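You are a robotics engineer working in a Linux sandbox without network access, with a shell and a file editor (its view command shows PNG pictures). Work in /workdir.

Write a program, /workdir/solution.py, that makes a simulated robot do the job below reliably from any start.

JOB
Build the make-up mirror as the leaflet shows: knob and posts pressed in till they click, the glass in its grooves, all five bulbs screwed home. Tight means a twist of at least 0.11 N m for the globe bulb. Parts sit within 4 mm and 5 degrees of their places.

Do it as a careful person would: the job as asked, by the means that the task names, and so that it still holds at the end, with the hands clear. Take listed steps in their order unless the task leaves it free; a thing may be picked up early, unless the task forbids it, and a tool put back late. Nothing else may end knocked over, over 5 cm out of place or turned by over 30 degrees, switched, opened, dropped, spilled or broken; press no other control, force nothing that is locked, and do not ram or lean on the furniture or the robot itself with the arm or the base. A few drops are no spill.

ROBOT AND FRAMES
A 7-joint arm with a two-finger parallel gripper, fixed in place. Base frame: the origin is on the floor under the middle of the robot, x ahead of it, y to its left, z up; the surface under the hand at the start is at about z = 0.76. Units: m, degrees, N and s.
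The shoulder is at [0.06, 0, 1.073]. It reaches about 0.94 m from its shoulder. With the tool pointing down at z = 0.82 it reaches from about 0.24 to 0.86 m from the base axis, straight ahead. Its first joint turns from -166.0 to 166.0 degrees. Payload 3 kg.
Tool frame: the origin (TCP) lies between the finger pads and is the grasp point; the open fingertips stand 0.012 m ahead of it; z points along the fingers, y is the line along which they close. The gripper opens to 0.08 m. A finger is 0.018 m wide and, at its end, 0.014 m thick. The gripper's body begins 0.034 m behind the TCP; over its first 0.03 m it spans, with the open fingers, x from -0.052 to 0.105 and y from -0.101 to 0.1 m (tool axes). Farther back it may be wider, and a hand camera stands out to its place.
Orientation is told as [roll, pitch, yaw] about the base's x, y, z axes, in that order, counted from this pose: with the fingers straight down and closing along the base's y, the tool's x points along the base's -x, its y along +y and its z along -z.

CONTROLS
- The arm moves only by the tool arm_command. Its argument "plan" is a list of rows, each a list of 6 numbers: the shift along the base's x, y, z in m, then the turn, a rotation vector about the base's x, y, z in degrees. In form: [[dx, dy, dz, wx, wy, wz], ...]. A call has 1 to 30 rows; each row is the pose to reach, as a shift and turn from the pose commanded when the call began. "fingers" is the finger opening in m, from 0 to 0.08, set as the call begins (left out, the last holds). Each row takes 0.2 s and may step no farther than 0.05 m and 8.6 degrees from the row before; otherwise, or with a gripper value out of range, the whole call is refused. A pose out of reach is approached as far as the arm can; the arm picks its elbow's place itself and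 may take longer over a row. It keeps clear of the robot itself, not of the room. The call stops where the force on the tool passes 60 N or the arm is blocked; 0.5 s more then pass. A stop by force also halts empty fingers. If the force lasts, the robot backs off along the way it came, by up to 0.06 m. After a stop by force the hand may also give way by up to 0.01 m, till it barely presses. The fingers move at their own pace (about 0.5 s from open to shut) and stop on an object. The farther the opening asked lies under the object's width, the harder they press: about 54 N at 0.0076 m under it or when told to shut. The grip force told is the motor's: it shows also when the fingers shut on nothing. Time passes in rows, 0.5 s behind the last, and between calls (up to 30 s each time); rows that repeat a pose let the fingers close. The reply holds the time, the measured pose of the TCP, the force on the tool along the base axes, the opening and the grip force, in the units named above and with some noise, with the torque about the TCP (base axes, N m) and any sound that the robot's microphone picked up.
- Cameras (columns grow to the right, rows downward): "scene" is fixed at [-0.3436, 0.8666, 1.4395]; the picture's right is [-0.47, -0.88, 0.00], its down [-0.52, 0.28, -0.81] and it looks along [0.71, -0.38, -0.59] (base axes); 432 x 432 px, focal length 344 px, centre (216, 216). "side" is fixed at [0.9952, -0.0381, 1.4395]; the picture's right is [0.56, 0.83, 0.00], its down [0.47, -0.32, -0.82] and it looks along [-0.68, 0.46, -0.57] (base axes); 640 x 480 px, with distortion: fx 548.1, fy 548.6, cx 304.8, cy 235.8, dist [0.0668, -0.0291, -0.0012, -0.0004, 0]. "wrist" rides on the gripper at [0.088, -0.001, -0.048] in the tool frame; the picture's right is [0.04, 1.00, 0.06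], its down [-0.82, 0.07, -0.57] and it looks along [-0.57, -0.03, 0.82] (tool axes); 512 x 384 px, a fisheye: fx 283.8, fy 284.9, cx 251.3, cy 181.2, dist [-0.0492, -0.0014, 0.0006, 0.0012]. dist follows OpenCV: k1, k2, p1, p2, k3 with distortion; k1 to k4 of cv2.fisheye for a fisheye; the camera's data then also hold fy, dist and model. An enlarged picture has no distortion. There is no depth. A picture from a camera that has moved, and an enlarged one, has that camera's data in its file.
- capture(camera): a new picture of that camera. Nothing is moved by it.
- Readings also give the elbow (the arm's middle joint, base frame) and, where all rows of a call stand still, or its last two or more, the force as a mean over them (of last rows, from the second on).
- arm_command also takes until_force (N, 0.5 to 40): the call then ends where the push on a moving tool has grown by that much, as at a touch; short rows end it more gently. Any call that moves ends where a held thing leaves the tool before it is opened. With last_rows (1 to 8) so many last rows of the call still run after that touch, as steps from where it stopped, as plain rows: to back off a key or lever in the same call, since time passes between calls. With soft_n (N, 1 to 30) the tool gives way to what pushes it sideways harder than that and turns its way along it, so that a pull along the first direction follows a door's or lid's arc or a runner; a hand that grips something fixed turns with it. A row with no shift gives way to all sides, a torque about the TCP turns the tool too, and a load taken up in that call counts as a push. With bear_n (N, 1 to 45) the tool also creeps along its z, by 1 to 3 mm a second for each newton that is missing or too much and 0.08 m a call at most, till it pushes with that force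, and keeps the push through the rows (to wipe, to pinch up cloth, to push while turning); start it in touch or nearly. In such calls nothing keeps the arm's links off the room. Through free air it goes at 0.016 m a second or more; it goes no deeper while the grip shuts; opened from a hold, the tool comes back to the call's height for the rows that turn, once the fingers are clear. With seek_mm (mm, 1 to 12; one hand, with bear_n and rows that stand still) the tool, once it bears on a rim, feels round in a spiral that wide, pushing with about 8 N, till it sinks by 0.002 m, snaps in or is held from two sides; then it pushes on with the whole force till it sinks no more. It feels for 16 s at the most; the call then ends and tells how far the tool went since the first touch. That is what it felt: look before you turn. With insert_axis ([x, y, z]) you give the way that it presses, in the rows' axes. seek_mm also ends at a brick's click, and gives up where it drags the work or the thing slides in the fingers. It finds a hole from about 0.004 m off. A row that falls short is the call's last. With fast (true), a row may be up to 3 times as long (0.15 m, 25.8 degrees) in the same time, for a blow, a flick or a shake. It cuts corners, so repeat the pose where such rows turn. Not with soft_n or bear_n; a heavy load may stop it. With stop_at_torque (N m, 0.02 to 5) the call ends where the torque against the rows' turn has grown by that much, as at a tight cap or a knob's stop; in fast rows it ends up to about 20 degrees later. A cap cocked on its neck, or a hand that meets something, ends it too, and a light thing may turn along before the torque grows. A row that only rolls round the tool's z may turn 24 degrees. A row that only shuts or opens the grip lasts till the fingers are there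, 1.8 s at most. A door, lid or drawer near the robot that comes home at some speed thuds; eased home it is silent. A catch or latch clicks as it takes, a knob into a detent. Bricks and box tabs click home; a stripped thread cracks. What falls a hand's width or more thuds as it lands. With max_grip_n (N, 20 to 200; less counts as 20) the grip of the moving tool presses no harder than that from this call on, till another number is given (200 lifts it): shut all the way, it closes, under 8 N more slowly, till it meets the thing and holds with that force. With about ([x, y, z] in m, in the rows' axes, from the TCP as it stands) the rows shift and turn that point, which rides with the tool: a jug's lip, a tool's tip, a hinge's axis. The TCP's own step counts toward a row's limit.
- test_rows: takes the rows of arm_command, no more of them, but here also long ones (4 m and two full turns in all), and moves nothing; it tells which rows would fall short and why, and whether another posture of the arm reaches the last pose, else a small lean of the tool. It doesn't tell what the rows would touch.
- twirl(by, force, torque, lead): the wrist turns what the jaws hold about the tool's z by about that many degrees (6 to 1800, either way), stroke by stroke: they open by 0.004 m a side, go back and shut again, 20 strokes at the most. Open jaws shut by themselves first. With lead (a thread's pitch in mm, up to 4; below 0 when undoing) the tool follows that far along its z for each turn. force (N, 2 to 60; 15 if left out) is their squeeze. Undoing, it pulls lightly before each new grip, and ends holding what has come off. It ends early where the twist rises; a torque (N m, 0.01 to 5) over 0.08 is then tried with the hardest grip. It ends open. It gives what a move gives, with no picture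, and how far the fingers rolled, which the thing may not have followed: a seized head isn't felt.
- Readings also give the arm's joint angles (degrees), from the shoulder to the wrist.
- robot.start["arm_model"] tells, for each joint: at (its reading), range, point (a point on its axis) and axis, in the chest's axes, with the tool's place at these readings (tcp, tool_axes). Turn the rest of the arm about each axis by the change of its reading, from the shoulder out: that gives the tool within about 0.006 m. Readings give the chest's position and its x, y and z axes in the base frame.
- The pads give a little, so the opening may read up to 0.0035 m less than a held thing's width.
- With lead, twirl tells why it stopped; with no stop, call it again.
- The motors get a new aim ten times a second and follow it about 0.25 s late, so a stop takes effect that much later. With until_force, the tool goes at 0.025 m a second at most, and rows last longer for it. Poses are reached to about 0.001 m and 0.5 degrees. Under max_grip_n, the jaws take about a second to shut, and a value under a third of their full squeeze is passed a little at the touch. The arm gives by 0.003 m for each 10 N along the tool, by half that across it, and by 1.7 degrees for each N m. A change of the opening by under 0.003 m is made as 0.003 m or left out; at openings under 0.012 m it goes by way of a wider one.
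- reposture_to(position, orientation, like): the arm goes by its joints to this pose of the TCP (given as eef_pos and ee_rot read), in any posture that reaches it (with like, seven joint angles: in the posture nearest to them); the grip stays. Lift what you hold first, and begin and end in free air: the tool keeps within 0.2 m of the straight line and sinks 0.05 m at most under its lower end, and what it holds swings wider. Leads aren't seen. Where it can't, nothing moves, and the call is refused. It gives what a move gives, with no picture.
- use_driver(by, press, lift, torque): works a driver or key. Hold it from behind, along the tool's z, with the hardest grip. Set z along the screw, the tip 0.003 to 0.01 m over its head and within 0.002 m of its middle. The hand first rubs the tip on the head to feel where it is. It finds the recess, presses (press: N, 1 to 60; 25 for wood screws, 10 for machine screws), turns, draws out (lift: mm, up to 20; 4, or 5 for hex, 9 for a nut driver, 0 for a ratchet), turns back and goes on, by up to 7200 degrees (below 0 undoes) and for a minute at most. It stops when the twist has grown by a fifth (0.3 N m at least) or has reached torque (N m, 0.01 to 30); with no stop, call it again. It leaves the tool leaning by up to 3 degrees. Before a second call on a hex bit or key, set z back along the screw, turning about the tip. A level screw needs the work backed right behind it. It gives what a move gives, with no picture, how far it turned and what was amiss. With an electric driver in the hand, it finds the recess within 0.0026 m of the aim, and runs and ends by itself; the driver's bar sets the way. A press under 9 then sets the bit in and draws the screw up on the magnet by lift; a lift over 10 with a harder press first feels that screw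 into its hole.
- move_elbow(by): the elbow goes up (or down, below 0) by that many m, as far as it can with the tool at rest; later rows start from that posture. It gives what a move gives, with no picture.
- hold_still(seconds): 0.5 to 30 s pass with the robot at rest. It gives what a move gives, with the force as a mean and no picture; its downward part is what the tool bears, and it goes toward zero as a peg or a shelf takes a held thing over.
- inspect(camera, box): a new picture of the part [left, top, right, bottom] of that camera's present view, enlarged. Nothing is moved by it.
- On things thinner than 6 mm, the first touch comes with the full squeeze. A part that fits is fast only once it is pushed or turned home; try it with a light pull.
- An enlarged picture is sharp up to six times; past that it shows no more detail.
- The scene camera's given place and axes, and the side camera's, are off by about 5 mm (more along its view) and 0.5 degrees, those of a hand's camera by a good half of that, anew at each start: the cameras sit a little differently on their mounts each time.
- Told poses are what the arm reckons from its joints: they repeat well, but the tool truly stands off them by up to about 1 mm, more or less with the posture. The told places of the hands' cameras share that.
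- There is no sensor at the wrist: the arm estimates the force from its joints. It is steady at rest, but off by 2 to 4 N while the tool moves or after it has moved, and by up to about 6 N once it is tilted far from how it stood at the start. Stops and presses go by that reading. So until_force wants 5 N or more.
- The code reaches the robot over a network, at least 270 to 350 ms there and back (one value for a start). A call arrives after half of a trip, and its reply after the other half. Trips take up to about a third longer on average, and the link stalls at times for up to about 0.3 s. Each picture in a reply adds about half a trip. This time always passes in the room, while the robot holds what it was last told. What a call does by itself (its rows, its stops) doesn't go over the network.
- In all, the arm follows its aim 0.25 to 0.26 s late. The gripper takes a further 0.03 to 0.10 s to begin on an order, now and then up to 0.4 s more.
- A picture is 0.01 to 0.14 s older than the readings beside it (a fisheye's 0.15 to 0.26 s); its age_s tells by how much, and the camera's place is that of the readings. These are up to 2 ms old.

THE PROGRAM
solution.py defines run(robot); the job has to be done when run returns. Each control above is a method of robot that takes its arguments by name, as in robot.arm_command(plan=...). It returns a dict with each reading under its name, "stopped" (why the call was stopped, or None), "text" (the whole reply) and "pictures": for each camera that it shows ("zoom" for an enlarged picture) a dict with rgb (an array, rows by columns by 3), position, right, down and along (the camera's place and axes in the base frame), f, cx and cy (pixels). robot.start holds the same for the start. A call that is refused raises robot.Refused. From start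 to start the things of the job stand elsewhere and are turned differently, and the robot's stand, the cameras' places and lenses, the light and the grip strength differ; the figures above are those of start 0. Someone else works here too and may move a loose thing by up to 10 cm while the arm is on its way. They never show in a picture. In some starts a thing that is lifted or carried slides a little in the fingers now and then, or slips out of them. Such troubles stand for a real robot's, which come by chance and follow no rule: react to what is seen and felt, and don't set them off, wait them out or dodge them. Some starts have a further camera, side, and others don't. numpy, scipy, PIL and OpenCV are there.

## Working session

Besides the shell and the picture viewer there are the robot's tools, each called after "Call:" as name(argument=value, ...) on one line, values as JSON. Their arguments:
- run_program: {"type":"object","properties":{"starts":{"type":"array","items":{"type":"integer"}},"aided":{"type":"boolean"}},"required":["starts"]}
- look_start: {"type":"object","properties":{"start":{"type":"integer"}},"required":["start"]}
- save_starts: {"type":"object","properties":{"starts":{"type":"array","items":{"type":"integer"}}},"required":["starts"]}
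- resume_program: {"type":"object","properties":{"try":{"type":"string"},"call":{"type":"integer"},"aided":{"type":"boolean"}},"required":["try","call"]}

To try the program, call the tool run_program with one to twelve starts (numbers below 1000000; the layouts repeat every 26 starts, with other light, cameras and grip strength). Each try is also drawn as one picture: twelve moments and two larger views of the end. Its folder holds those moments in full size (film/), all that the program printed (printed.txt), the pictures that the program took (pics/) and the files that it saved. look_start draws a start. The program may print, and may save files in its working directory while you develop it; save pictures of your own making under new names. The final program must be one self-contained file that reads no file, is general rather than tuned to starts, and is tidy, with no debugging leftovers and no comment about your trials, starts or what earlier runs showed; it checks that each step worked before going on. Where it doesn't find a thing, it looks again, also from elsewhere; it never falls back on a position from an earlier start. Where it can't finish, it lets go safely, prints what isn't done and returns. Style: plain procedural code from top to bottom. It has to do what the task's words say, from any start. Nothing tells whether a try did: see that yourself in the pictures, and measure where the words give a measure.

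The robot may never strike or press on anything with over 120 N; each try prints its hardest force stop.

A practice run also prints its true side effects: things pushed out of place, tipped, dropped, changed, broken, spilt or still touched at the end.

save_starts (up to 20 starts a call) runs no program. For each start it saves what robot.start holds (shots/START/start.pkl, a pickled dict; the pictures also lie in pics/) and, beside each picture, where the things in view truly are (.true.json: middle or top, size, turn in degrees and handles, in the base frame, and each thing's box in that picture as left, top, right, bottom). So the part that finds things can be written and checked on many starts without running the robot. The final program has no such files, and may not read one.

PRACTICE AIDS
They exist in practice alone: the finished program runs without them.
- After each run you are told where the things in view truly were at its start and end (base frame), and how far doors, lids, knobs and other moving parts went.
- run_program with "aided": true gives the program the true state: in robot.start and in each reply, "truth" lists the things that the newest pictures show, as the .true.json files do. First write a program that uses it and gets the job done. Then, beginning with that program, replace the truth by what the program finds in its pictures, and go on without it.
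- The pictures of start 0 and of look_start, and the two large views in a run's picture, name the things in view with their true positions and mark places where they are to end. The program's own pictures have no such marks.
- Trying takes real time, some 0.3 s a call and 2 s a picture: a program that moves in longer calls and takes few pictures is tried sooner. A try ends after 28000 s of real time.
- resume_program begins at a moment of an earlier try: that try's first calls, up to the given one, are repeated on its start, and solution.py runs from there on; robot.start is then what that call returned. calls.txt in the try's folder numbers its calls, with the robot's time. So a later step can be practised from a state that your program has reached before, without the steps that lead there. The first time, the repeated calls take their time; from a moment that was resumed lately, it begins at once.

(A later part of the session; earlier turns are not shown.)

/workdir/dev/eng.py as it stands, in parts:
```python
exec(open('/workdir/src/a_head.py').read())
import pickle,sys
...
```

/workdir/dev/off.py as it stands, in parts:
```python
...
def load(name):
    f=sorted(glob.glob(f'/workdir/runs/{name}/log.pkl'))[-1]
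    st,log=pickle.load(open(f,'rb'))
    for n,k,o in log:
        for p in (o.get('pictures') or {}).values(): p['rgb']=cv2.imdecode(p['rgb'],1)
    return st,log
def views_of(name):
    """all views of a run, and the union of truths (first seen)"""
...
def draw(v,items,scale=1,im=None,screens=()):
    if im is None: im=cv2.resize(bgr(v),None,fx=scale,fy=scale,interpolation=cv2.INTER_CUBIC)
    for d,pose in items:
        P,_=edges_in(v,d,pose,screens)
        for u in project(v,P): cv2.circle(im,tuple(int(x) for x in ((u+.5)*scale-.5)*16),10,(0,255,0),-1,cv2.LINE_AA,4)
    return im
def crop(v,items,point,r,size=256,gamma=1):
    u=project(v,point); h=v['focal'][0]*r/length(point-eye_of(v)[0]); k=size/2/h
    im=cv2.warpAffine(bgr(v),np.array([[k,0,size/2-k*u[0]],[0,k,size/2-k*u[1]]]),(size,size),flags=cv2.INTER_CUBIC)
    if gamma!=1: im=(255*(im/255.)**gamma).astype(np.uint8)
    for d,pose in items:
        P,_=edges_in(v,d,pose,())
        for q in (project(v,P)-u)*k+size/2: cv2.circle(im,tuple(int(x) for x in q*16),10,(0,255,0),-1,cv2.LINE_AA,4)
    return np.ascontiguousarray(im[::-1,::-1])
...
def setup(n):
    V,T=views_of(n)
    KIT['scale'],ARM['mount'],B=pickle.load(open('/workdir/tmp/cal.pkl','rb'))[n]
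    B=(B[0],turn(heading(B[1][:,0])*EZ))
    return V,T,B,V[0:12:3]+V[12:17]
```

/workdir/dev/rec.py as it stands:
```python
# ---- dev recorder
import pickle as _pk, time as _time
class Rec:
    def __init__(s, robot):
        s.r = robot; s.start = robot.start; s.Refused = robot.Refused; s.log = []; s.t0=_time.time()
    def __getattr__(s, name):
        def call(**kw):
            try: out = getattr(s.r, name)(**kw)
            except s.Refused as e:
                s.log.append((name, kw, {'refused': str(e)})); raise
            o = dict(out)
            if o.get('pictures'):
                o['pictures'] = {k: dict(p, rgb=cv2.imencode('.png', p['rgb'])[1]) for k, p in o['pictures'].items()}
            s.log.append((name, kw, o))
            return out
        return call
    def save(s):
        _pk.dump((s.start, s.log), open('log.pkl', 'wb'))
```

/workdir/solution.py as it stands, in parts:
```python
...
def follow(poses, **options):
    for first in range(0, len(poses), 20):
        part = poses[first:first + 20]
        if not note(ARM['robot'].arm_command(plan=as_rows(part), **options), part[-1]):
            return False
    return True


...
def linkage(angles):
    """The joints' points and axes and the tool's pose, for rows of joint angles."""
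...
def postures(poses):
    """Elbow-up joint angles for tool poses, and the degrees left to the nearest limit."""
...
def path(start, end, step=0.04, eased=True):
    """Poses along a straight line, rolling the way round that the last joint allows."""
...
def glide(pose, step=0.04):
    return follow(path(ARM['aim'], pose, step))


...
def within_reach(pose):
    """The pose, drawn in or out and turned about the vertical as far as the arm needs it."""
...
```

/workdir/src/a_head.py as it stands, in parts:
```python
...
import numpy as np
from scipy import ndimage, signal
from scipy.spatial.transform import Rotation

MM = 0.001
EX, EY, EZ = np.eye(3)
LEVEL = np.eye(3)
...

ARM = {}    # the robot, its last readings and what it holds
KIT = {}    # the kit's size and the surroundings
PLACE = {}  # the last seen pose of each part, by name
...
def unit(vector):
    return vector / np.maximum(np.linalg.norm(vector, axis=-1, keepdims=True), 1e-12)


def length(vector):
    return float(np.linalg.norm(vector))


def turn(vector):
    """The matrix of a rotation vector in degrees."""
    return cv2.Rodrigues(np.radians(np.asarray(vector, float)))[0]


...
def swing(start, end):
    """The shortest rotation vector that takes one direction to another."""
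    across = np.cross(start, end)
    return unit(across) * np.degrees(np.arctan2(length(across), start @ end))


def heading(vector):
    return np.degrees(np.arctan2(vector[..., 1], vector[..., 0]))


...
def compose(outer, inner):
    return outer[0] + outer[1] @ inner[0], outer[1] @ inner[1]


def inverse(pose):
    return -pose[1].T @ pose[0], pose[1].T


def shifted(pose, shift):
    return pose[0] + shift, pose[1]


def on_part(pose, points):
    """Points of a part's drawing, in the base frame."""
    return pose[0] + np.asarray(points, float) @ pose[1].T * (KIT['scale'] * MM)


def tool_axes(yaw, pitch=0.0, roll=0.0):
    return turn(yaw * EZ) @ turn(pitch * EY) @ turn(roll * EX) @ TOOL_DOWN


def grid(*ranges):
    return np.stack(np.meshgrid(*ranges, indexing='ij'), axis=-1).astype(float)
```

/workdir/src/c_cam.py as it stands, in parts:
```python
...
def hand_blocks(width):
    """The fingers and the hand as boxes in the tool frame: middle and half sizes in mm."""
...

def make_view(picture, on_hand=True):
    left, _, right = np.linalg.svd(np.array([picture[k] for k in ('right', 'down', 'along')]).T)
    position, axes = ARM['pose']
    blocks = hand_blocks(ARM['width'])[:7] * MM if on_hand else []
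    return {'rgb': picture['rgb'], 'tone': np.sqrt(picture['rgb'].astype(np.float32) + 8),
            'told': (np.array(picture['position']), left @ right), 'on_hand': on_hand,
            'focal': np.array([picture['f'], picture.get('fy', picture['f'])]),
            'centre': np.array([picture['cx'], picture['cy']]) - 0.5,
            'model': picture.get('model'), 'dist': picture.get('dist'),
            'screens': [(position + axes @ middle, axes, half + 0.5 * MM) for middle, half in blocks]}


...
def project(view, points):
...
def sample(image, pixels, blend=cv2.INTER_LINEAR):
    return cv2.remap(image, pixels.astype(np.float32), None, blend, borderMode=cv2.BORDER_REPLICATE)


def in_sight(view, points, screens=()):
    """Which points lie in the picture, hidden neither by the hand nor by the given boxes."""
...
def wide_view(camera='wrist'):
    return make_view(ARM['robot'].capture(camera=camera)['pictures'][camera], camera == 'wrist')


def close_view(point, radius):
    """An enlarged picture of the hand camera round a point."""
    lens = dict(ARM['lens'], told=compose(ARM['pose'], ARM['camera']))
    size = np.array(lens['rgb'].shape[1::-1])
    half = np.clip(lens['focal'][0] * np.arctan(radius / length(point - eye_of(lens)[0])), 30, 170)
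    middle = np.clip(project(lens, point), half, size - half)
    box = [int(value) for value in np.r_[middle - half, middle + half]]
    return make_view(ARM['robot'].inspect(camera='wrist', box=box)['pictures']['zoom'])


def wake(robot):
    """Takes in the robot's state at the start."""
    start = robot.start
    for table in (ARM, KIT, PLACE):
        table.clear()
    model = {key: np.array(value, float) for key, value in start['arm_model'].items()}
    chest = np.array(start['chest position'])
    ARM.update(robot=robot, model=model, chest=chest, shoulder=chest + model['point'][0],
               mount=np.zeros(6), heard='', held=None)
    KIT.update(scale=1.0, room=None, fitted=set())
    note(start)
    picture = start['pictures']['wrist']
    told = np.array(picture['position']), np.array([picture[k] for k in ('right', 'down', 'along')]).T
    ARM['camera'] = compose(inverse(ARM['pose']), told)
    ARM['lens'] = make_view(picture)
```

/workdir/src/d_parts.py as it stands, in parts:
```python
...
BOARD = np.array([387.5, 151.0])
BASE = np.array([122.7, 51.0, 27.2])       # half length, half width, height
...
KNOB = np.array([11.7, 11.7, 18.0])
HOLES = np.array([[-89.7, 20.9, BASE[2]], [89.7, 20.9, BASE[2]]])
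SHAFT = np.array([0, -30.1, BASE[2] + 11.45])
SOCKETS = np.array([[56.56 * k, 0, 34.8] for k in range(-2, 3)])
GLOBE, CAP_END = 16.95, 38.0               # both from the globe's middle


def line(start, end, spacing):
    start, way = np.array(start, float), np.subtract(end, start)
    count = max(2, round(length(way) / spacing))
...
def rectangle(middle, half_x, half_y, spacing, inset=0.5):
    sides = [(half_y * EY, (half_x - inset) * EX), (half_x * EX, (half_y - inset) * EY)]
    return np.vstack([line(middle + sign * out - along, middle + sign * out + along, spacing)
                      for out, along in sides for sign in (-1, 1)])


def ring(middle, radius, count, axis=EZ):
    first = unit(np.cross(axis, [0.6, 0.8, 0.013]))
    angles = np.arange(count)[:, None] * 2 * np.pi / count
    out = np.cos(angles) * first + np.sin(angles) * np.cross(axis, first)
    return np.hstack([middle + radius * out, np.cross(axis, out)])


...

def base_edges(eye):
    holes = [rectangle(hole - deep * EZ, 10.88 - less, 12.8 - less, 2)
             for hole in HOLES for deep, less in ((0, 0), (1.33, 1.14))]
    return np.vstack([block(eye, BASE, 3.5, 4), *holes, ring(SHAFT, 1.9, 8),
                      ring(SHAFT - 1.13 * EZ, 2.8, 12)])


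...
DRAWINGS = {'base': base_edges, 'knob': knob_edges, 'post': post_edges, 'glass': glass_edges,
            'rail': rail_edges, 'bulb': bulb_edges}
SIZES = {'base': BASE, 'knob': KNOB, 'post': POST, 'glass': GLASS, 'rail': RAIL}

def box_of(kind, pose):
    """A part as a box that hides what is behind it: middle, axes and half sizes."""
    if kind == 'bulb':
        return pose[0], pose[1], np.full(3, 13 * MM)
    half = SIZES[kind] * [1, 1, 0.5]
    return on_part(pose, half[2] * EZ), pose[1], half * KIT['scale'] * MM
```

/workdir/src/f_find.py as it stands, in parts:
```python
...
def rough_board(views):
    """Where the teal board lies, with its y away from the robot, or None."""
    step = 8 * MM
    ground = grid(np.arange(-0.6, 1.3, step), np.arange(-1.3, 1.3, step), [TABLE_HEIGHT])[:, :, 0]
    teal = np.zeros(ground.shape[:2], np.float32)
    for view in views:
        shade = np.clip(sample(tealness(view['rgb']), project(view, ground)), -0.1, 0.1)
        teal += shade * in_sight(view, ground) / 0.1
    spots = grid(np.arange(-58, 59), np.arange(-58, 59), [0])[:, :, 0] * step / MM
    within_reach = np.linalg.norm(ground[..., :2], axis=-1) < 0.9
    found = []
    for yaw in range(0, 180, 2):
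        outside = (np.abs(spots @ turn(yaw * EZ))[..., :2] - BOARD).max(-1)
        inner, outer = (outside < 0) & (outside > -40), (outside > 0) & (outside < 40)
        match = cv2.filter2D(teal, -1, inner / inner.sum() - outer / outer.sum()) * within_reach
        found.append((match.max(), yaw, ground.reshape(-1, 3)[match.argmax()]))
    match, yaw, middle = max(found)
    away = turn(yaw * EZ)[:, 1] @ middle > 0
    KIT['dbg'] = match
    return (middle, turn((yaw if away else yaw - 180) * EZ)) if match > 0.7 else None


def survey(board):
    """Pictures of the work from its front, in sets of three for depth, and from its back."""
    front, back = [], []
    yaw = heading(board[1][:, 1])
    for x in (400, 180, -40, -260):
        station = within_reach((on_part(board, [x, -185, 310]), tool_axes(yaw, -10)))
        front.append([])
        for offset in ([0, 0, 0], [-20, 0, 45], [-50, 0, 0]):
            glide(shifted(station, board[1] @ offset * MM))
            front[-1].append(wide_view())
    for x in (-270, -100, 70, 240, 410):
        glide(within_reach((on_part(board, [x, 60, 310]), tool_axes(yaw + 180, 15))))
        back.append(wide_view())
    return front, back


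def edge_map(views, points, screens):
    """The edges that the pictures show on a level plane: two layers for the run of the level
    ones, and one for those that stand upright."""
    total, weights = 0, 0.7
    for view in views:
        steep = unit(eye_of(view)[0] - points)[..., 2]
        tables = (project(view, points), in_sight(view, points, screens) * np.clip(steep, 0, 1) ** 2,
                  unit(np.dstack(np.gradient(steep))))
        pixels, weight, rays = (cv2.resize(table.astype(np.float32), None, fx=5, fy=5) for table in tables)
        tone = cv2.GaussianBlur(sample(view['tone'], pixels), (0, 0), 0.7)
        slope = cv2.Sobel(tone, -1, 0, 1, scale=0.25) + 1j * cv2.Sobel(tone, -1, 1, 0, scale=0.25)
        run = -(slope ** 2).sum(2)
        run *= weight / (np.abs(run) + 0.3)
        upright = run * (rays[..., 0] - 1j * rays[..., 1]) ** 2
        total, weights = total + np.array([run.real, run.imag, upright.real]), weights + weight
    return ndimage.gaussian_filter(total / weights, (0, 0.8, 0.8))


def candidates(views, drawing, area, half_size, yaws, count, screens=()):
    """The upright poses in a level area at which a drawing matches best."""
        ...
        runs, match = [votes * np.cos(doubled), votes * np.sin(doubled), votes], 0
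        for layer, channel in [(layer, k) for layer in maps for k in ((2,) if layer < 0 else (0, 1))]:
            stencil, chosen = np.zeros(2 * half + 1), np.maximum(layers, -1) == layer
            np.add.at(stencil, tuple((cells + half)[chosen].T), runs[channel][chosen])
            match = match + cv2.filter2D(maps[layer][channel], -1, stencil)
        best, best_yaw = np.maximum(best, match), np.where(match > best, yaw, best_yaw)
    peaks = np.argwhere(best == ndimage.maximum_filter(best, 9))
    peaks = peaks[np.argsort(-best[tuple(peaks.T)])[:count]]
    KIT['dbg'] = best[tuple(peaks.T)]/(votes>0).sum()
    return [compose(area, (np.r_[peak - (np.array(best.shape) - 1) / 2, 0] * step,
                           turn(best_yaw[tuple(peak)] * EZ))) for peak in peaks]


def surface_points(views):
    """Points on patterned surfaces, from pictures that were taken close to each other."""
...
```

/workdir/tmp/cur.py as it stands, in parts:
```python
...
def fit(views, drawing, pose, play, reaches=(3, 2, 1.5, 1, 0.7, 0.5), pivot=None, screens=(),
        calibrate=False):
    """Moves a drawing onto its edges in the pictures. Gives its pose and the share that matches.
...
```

View /workdir/tmp/a.png

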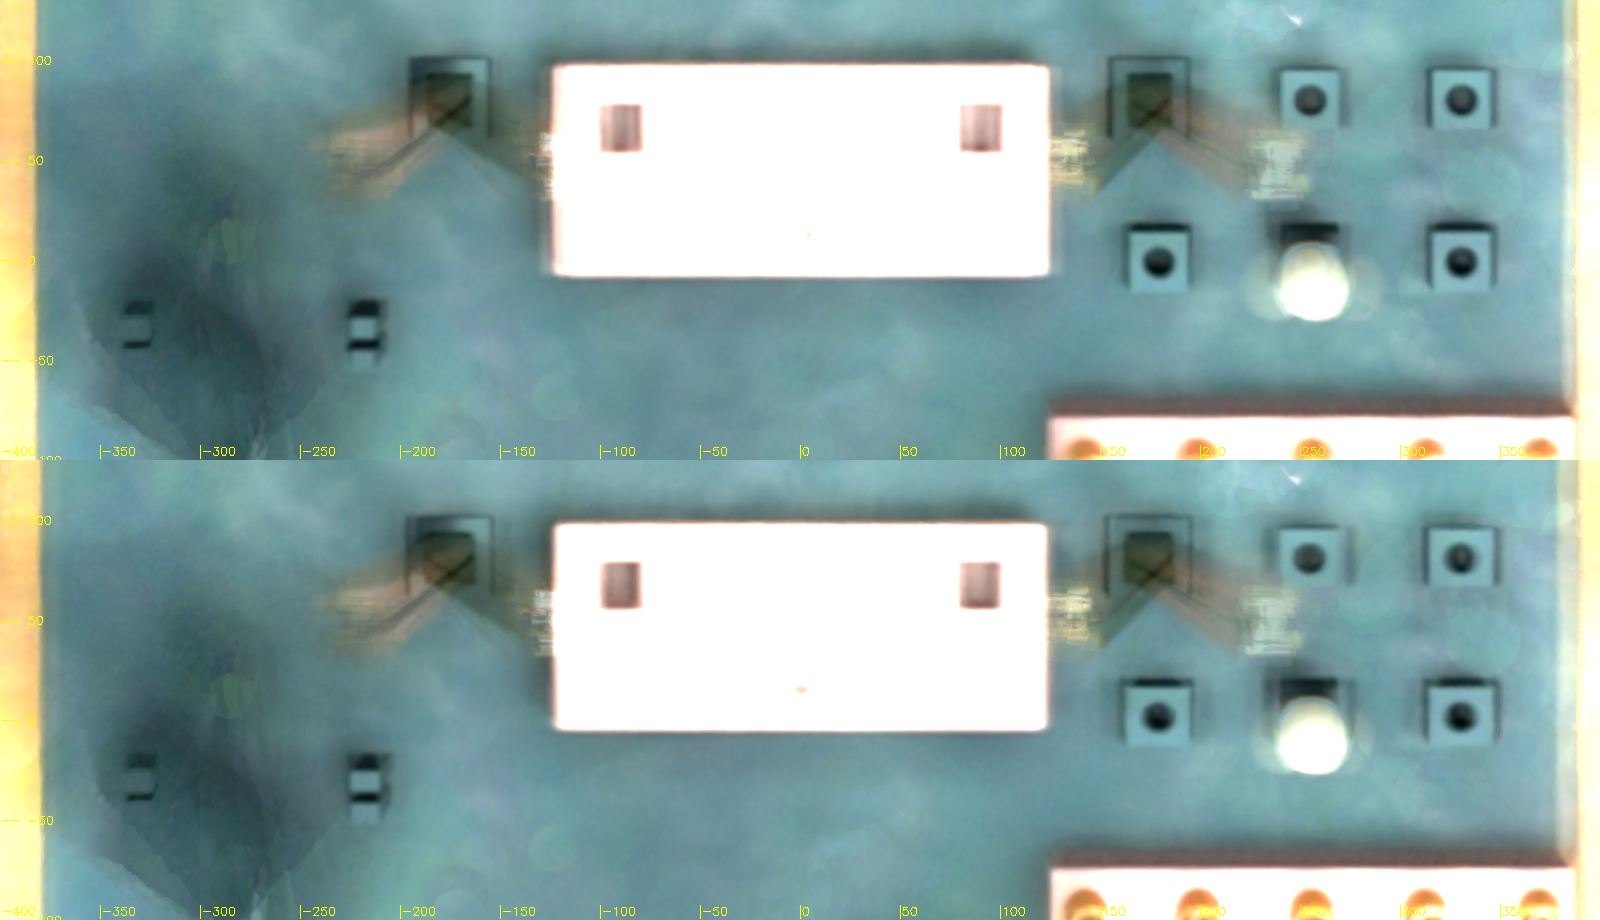

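```bash
cd /workdir
cat > dev/build.py <<'EOF'
import sys,glob,re
src='\n\n'.join(open(f).read() for f in sorted(glob.glob('/workdir/src/*.py')))
if __name__=='__main__':
    a=sys.argv[1:]
    if '--final' in a:
        a.remove('--final'); src=''.join(l for l in src.splitlines(True) if not l.rstrip().endswith('#D'))
    for f in a: src+='\n\n'+open(f).read()
    open('/workdir/solution.py','w').write(src)
    compile(src,'solution.py','exec')
EOF
python - <<'EOF'
p='/workdir/src/a_head.py'; s=open(p).read()
s=s.replace("from scipy import ndimage, signal\n","from scipy import ndimage\nfrom scipy.spatial import cKDTree\n")
s=s.replace('''def on_part(pose, points):''','''def spun(pose, yaw, point=None):
    """A pose turned about the vertical through a point, or through itself."""
    point = pose[0] if point is None else point
    return point + turn(yaw * EZ) @ (pose[0] - point), turn(yaw * EZ) @ pose[1]


def levelled(pose):
    return pose[0], turn(swing(pose[1][:, 2], EZ)) @ pose[1]


def tilt_of(direction):
    return np.degrees(np.arccos(np.clip(direction[..., 2], -1, 1)))


def on_part(pose, points):''')
open(p,'w').write(s)

p='/workdir/src/c_cam.py'; s=open(p).read()
s=s.replace('''def make_view(picture, on_hand=True):''','''def hand_screens(tool):
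    """The boxes that ride on the hand and hide things from its camera; what it holds comes last."""
    screens = [(tool[0] + tool[1] @ middle, tool[1], half + 0.5 * MM)
               for middle, half in hand_blocks(ARM['width'])[:7] * MM]
    if ARM['held']:
        screens.append(box_of(ARM['held'], compose(tool, ARM['grip'])))
    return screens


def make_view(picture, on_hand=True):''')
s=s.replace('''    position, axes = ARM['pose']
    blocks = hand_blocks(ARM['width'])[:7] * MM if on_hand else []
''','')
s=s.replace("""[(position + axes @ middle, axes, half + 0.5 * MM) for middle, half in blocks]}
""","""hand_screens(ARM['pose']) if on_hand else []}


def view_from(tool):
    \"\"\"The hand camera's data as they would be at a pose of the tool.\"\"\"
    return dict(ARM['lens'], told=compose(tool, ARM['camera']), screens=hand_screens(tool))
""")
s=s.replace("lens = dict(ARM['lens'], told=compose(ARM['pose'], ARM['camera']))","lens = view_from(ARM['pose'])")
s=s.replace("KIT.update(scale=1.0, room=None, fitted=set())","KIT.update(scale=1.0, room=np.zeros((0, 3)), fitted={'base'})")
open(p,'w').write(s)

p='/workdir/src/d_parts.py'; s=open(p).read()
s=s[:s.index('def box_of')]
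s=s.replace('''GLOBE, CAP_END = 16.95, 38.0               # both from the globe's middle
''','''GLOBE, CAP_END = 16.95, 38.0               # both from the globe's middle
HOLDERS = ([([x, y, 7.2], [15, 15, 7.2]) for x, y in ((180, 0), (255, 0), (331, 0), (255, 81), (331, 81))]
           + [([x, 80, 11], [21, 22, 11]) for x in (-175, 175)]
           + [([x, -40, 11], [7.5, 12, 11]) for x in (-331, -218)])  # on the board: middle, half sizes
''')
s=s.replace('''def base_edges(eye):''','''def board_edges(eye):
    return rectangle(-2.8 * EZ, *BOARD, 8, 25)


def base_edges(eye):''')
s+='''def kind_of(name):
    return name.split()[0]


def box_of(name, pose):
    """A part as a box: middle, axes and half sizes."""
    if kind_of(name) == 'bulb':
        return on_part(pose, -11 * EZ), pose[1], np.array([13, 13, 27]) * MM
    half = SIZES[kind_of(name)] * [1, 1, 0.5]
    return on_part(pose, half[2] * EZ), pose[1], half * KIT['scale'] * MM


def screens_but(*names):
    return [box_of(name, pose) for name, pose in PLACE.items()
            if name not in ('board', ARM['held'], *names)]


def box_skin(middle, half, spacing=4):
    points = grid(*(np.linspace(-h, h, int(2 * h / spacing) + 2) for h in half)).reshape(-1, 3)
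    return middle + points[(np.abs(points) == half)[:, :2].any(1) | (points[:, 2] == half[2])]


def round_skin(middle, heights, radii):
    return np.vstack([ring(middle + z * EZ, np.interp(z, heights, radii), 20)[:, :3]
                      for z in np.linspace(heights[0], heights[-1], 2 + int(np.ptp(heights) / 3))])


def skin_of(kind):
    """Points all over a part's surface."""
    if kind == 'board':
        return np.vstack([box_skin(*holder) for holder in HOLDERS])
    if kind == 'bulb':
        return round_skin(0 * EZ, [-38, -26, -25, -14, -9, -3, 3, 9, 14, 17],
                          [6, 6, 9, 10, 14.4, 16.8, 16.8, 14.4, 9.6, 3])
    if kind == 'knob':
        return round_skin(0 * EZ, [0, KNOB[2]], KNOB[:2])
    half = SIZES[kind] * [1, 1, 0.5]
    skin = [box_skin(half[2] * EZ, half, 5 if kind == 'rail' else 7)]
    if kind == 'rail':
        skin += [round_skin(socket, [-6, 0], [11, 11]) for socket in SOCKETS]
    return np.vstack(skin)
'''
open(p,'w').write(s)
EOF
git init -q 2>/dev/null; mv src/f_find.py src/g_find.py
cat > src/f_move.py <<'EOF'
# ------------------------------------------------------------------ keeping clear

def obstacles(*skipped):
    skins = [on_part(pose, skin_of(kind_of(name))) for name, pose in PLACE.items()
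             if name not in (ARM['held'], *skipped)]
    return cKDTree(np.vstack([KIT['room'], *skins]))


def box_gaps(points, middles, halves):
    """For each box, the distance to the nearest point; below zero where one lies inside."""
    if not len(points):
        return np.full(len(middles), np.inf)
    over = np.abs(points[:, None] - middles) - halves
    return (np.linalg.norm(np.maximum(over, 0), axis=2) + np.minimum(over.max(2), 0)).min(0)


def leeway(poses, width, around, laden=False):
    """For each tool pose the room that is left, in mm; a joint near its limit counts alike."""
    angles, slack = postures(poses)
    joints, spins, tcp, tool = linkage(angles)
    forearm = joints[:, 3] - joints[:, 5]
    balls = [(tcp - 0.13 * tool[:, :, 2], 58), (tcp - 0.21 * tool[:, :, 2], 62),
             (joints[:, 5] + 0.06 * spins[:, 5], 62), (joints[:, 5] - 0.06 * spins[:, 5], 62),
             (joints[:, 5], 66), (joints[:, 5] + forearm / 3, 85), (joints[:, 5] + forearm / 1.5, 85)]
    room = np.min([around.query(middle, distance_upper_bound=0.15)[0] / MM - radius
                   for middle, radius in balls], axis=0)
    room = np.minimum(room, np.minimum(2 * slack - 6, 30))
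    middles, halves = hand_blocks(width).swapaxes(0, 1)
    spare = np.where(np.arange(len(middles)) < 6, 0, 4)
    for index in np.flatnonzero(room > 0):
        position, axes = poses[index]
        lowest = (position[2] - PLACE['board'][0][2]) / MM + middles @ axes[2] - halves @ np.abs(axes[2])
        points = (around.data - position) @ axes / MM
        points = points[(np.abs(points - [30, 0, -48]) < [120, 133, 90]).all(1)]
        by_fingers = points[(np.abs(points[:, 0]) < 40) & (np.abs(points[:, 1]) < 80)]
        gaps = np.r_[box_gaps(by_fingers, middles[:6], halves[:6]),
                     box_gaps(points[points[:, 2] < -5], middles[6:], halves[6:])]
        room[index] = min(room[index], (np.minimum(gaps, lowest + 4 - spare) - spare).min())
        if laden:
            middle, box_axes, half = box_of(ARM['held'], compose(poses[index], ARM['grip']))
            room[index] = min(room[index], box_gaps((around.data - middle) @ box_axes, [0], [half])[0] / MM)
    return room


def travel(goal):
    """Goes to a pose in free air, straight or over the things in between."""
    start, around, laden = ARM['aim'], obstacles(), bool(ARM['held'])
    wanted = min(25, leeway([start, goal], ARM['width'], around, laden).min() - 1)
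    routes = []
    for height in (None, 0.2, 0.26, 0.32, 0.38, 0.44):
        if height is None and length((goal[0] - start[0])[:2]) > 0.12:
            continue
        stops = [start, goal]
        if height:
            rises = [PLACE['board'][0][2] + height - end[0][2] for end in stops]
            stops[1:1] = [within_reach(shifted(end, rise * EZ))
                          for end, rise in zip(stops, rises) if rise > 0.01]
        legs = list(zip(stops, stops[1:]))
        checked = [pose for leg in legs for pose in path(*leg, 0.015, eased=False)]
        routes.append((leeway(checked, ARM['width'], around, laden).min(), legs))
        if routes[-1][0] >= wanted:
            break
    room, legs = max(routes, key=lambda route: route[0])
    if room < wanted: print('   travel: room %.1f wanted %.1f' % (room, wanted))  #D
    if room < min(wanted, 2):
        raise RuntimeError('there is no clear way')
    if not follow([pose for leg in legs for pose in path(*leg)]):
        raise RuntimeError('the arm was stopped on its way')


def go_and_see(name, points, axes, distance):
    """Brings the camera to where it sees these points of a part, with the tool's axes and the
    distance as near to the given ones as it can."""
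    points = np.reshape(points, (-1, 3))
    middle, screens = points.mean(0), screens_but(name)
    upright = turn(swing(axes[:, 2], -EZ)) @ axes
    outward = turn(20 * np.cross(-EZ, unit(middle - ARM['shoulder'])))
    poses, costs = [], []
    for yaw, farther, gaze in grid(range(-180, 180, 20), [0, 0.05, 0.1, 0.17], [32, 16]).reshape(-1, 3):
        sight = ARM['camera'][0] + (distance + farther) * turn(-gaze * EY)[:, 2]
        turned = turn(yaw * EZ)
        for rank, tool in enumerate((turned @ axes, turned @ upright, outward @ turned @ upright)):
            poses.append((middle - tool @ sight, tool))
            costs.append(abs(yaw) / 40 + farther * 25 + (gaze < 30) * 0.4 + rank * 0.7)
    for index, pose in enumerate(poses):
        costs[index] += 8 * (1 - in_sight(view_from(pose), points, screens).mean())
    around = obstacles()
    for batch in np.array_split(np.argsort(costs), 18):
        for index, room in zip(batch, leeway([poses[k] for k in batch], ARM['width'], around,
                                             bool(ARM['held']))):
            if room > 15:
                return travel(poses[index])
    raise RuntimeError(f'there is no place to see the {name} from')
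EOF
python - <<'EOF'
p='/workdir/src/g_find.py'; s=open(p).read()
i=s.index('def survey'); j=s.index('def edge_map')
s=s[:i]+s[j:]
s=s.replace("    KIT['dbg'] = match\n","").replace("    KIT['dbg'] = best[tuple(peaks.T)]/(votes>0).sum()\n","")
s+='''

def colour_at(views, point, screens):
    colours = [sample(view['rgb'], project(view, point)[None, None])[0, 0]
               for view in views if in_sight(view, point, screens)]
    return np.median(colours, axis=0) if len(colours) > 1 else np.zeros(3)


def right_colour(kind, views, pose, screens):
    """Bulbs are white; the knob and the posts are brass."""
    red, green, blue = colour_at(views, box_of(kind, pose)[0], screens)
    if kind == 'bulb':
        return min(red, green, blue) > max(40, 0.68 * max(red, green, blue))
    return kind not in ('knob', 'post') or red > 1.3 * blue


def aim_bulb(views, middle, screens):
    """A bulb's pose round its globe's middle, with the share of its edges that match."""
    poses = [(middle, turn(yaw * EZ) @ turn(tilt * EY))
             for yaw in range(0, 360, 15) for tilt in (70, 90)] + [(middle, LEVEL)]
    play = [0.5, 0.5, 0.5, 12, 12, 12]
    rough = sorted((fit(views, bulb_edges, pose, play, (3, 2), screens=screens) for pose in poses),
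                   key=lambda found: -found[1])
    return best_of(fit(views, bulb_edges, pose, play, (2, 1.5, 1), screens=screens)
                   for pose, _ in rough[:5])


def best_of(finds):
    return max(finds, key=lambda found: found[1])


def find_parts(views, kind, count):
    """The poses of so many parts of a kind on and round the board, or of fewer."""
    yaws = {'glass': range(180), 'rail': range(180), 'post': range(0, 180, 10)}.get(kind, [0])
    drawing, heights, play = DRAWINGS[kind], [0], [4, 4, 0.5, 0, 0, 5]
    if kind == 'bulb':
        drawing, heights, play = globe_edges, [12, 19, 30, 40], [5, 5, 8, 0, 0, 0]
    screens, finds = screens_but(), []
    for height in heights:
        area = on_part(PLACE['board'], [50, 30, height]), PLACE['board'][1]
        for pose in candidates(views, drawing, area, (0.6, 0.33), yaws, 24, screens):
            turns = (0, 90) if kind == 'post' else (0,)
            finds += [fit(views, drawing, spun(pose, yaw), play, (4, 3, 2, 1.5), screens=screens)
                      for yaw in turns]
    poses = []
    for pose, match in sorted(finds, key=lambda found: -found[1]):
        apart = all(length(pose[0] - other[0]) > 0.025 for other in poses)
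        if apart and len(poses) < count + 1 and right_colour(kind, views, pose, screens): print('   find', kind, loc(pose), '%.2f' % match)  #D
        if apart and len(poses) == count and right_colour(kind, views, pose, screens): break  #D
        if len(poses) < count and match > 0.36 and apart and right_colour(kind, views, pose, screens):
            poses.append(aim_bulb(views, pose[0], screens)[0] if kind == 'bulb' else pose)
    return poses


def move_mirror(name, pose):
    """Takes a new pose of a fitted part, and moves all the others with it."""
    change = compose(pose, inverse(PLACE[name]))
    for part in KIT['fitted']:
        PLACE[part] = compose(change, PLACE[part])


def find_base(views):
    """Finds the mirror base and with it the board's height, the kit's size and the mount."""
    finds = []
    for height in range(-14, 23, 6):
        area = shifted(PLACE['board'], height * MM * EZ)
        for pose in candidates(views, base_edges, area, (0.36, 0.27), range(-44, 45, 2), 2):
            pose, match = fit(views, base_edges, pose, [10, 10, 10, 0, 0, 3], (6, 5, 4, 3, 2, 2, 1.5),
                              calibrate=True)
            finds.append(((pose, KIT['scale'], ARM['mount']), match))
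            KIT['scale'], ARM['mount'] = 1.0, np.zeros(6)
    found, match = best_of(finds)
    print('   base %.2f' % match, found[1:])  #D
    if match < 0.4:
        raise RuntimeError('the mirror base is not to be seen')
    PLACE['base'], KIT['scale'], ARM['mount'] = found


def find_board(views):
    rough = np.r_[PLACE['board'][0][:2], PLACE['base'][0][2]], PLACE['board'][1]
    PLACE['board'] = best_of(fit(views, board_edges, (on_part(rough, [*shift, 0]), rough[1]),
                                 [20, 20, 0, 0, 0, 3], (16, 12, 8, 5, 3, 2))
                             for shift in grid([-15, 0, 15], [-8, 8]).reshape(-1, 2))[0]


def calibrate(wide_views):
    """Measures the base closely from all sides, with the hand tilted each way."""
    base, views = PLACE['base'], []
    middle, yaw = on_part(base, BASE[2] * EZ), heading(base[1][:, 1])
    for about, pitch, roll in ((175, 30, 0), (90, 10, 0), (0, 10, -28), (0, -18, 0), (0, 10, 28), (-70, 10, 0)):
        go_and_see('base', on_part(base, [*HOLES, SHAFT]), tool_axes(yaw + about, pitch, roll), 0.28)
        views.append(close_view(middle, 0.14))
    before = KIT['scale'], ARM['mount']
    pose, match = fit(views + wide_views, base_edges, base, [10, 10, 10, 0, 0, 3],
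                      (4, 3, 2, 2, 1.5, 1, 1, 0.7, 0.5), screens=screens_but('base'), calibrate=True)
    print('   calibrate %.2f' % match, KIT['scale'], ARM['mount'], pose[0] * 1000)  #D
    if match < 0.45:
        KIT['scale'], ARM['mount'] = before
        raise RuntimeError('the mirror base could not be measured')
    PLACE['base'], KIT['measured'] = pose, True


def map_room(sets):
    """Notes the surfaces off the board; what rises out of the pictures is taken to go on upward."""
    points = np.vstack([surface_points(views) for views in sets])
    local = (points - PLACE['board'][0]) @ PLACE['board'][1] / (KIT['scale'] * MM)
    beside = (np.abs(local[:, :2]) - BOARD).max(1)
    chosen = (local[:, 2] > 12) & (beside > 12) & (beside < 350)
    tall = points[chosen & (local[:, 2] > 240)][::6]
    KIT['room'] = np.vstack([points[chosen], *(tall + 0.03 * k * EZ for k in range(1, 8))])


def scan_table(offset):
    """Pictures of the work from its front, in sets of three for depth, and from its back."""
    board, sets, views = PLACE['board'], [], []
    yaw, height = heading(board[1][:, 1]), 360 if ARM['held'] else 310
    for x in (400, 180, -40, -260):
        station = within_reach((on_part(board, [x + offset, -175, height]), tool_axes(yaw, -10)))
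        travel(station)
        sets.append([wide_view()])
        for shift in ([-20, 0, 45], [-50, 0, 0]):
            glide(shifted(station, board[1] @ shift * MM))
            sets[-1].append(wide_view())
    map_room(sets)
    for x in (-270, -100, 70, 240, 410):
        stations = [within_reach((on_part(board, [x + offset, y, height]), tool_axes(yaw + 180, 15)))
                    for y in (60, 30, 0, -40, -80)]
        travel(stations[np.argmax(np.minimum(leeway(stations, ARM['width'], obstacles()), 17))])
        views.append(wide_view())
    return sets, [views[0] for views in sets] + views


def find_loose_parts(views):
    loose = [name for name in PARTS if name not in KIT['fitted'] and name != ARM['held']]
    for name in loose:
        PLACE.pop(name, None)
    for kind in ('glass', 'rail', 'post', 'bulb', 'knob'):
        names = [name for name in loose if kind_of(name) == kind]
        if names:
            PLACE.update(zip(names, find_parts(views, kind, len(names))))


def survey():
    """Looks over the whole table, each time from slightly other places, and notes all parts."""
    KIT['surveys'] = KIT.get('surveys', 0) + 1
    sets, views = scan_table((-50, 0, 50)[KIT['surveys'] % 3])
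    if 'measured' in KIT:
        finds = [fit(views, base_edges, pose, [5, 5, 0, 0, 0, 3], (4, 3, 2, 1.5, 1))
                 for pose in candidates(views, base_edges, PLACE['base'], (0.3, 0.25), range(-88, 89, 2), 6)]
        move_mirror('base', best_of(finds)[0])
    else:
        find_base(views)
        find_board(views)
        for names in (['glass'], ['post 1', 'post 2']):
            PLACE.update(zip(names, find_parts(views, kind_of(names[0]), len(names))))
        calibrate(views)
    find_board(views)
    find_loose_parts(views)
    map_room(sets)
    parts = np.vstack([on_part(pose, skin_of(kind_of(name))) for name, pose in PLACE.items()])
    KIT['room'] = KIT['room'][cKDTree(parts).query(KIT['room'])[0] > 18 * MM]
'''
open(p,'w').write(s)
p='/workdir/src/a_head.py'; s=open(p).read()
s=s.replace("\nARM = {}","PARTS = ['knob', 'post 1', 'post 2', 'glass', 'rail', *(f'bulb {k}' for k in range(1, 6))]\n\nARM = {}")
open(p,'w').write(s)
EOF
cat >> dev/rec.py <<'EOF'
np.set_printoptions(precision=2, suppress=True, linewidth=200)
def loc(pose, ref=None):
    l = compose(inverse(ref or PLACE['base']), pose)
    return '(%.1f %.1f %.1f | %.1f %.1f %.1f)' % (*(l[0] * 1000 / KIT['scale']), *swing(EZ, l[1][:, 2])[:2], heading(levelled(l)[1][:, 0]))
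def checkpoint(tag):
    r = ARM['robot']
    st = dict(ARM={k: v for k, v in ARM.items() if k != 'robot'}, KIT=dict(KIT), PLACE=dict(PLACE))
    st['ARM']['lens'] = dict(ARM['lens'], rgb=np.zeros((384, 512, 0), np.uint8), tone=None)
    n = sum('refused' not in o for _, _, o in r.log) + globals().get('CALL0', 0)
    _pk.dump(st, open('ck_%d.pkl' % n, 'wb'))
    t = [o['time_s'] for _, _, o in r.log if 'time_s' in o]
    print('== %s: call %d, t %.0f, real %.0f' % (tag, n, t[-1] if t else 0, _time.time() - r.t0))
EOF
echo "exec(open('/workdir/dev/rec.py').read())" >> dev/off.py
python - <<'EOF'
import pickle
st=pickle.load(open('/workdir/shots/0/start.pkl','rb'))
print(st['arm_model'])
EOF
```

```text
{'at': [30.3, -22.0, 0.32, 148.84, 0.15, 53.22, 30.43], 'range': [[-164.0, 164.0], [-99.0, 99.0], [-164.0, 164.0], [6.0, 174.0], [-164.0, 164.0], [-33.0, 179.0], [-209.0, 119.0]], 'point': [[0.06, 0.0, 0.0], [0.06, 0.0, 0.0], [-0.0422, -0.0597, 0.293], [0.0236, -0.0207, 0.3239], [0.3309, 0.1606, 0.1596], [0.3309, 0.1606, 0.1596], [0.4066, 0.2052, 0.0525]], 'axis': [[0.0, 0.0, 1.0], [-0.5045, 0.8634, 0.0], [-0.3234, -0.189, 0.9272], [-0.509, 0.8608, -0.0021], [0.6895, 0.4062, -0.5997], [-0.5076, 0.8616, 0.0001], [-0.0011, -0.0006, -1.0]], 'slides': [False, False, False, False, False, False, False], 'tcp': [0.4065, 0.2051, -0.0475], 'tool_axes': [[-1.0, -0.0014, 0.0011], [-0.0014, 1.0, -0.0006], [-0.0011, -0.0006, -1.0]]}
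```

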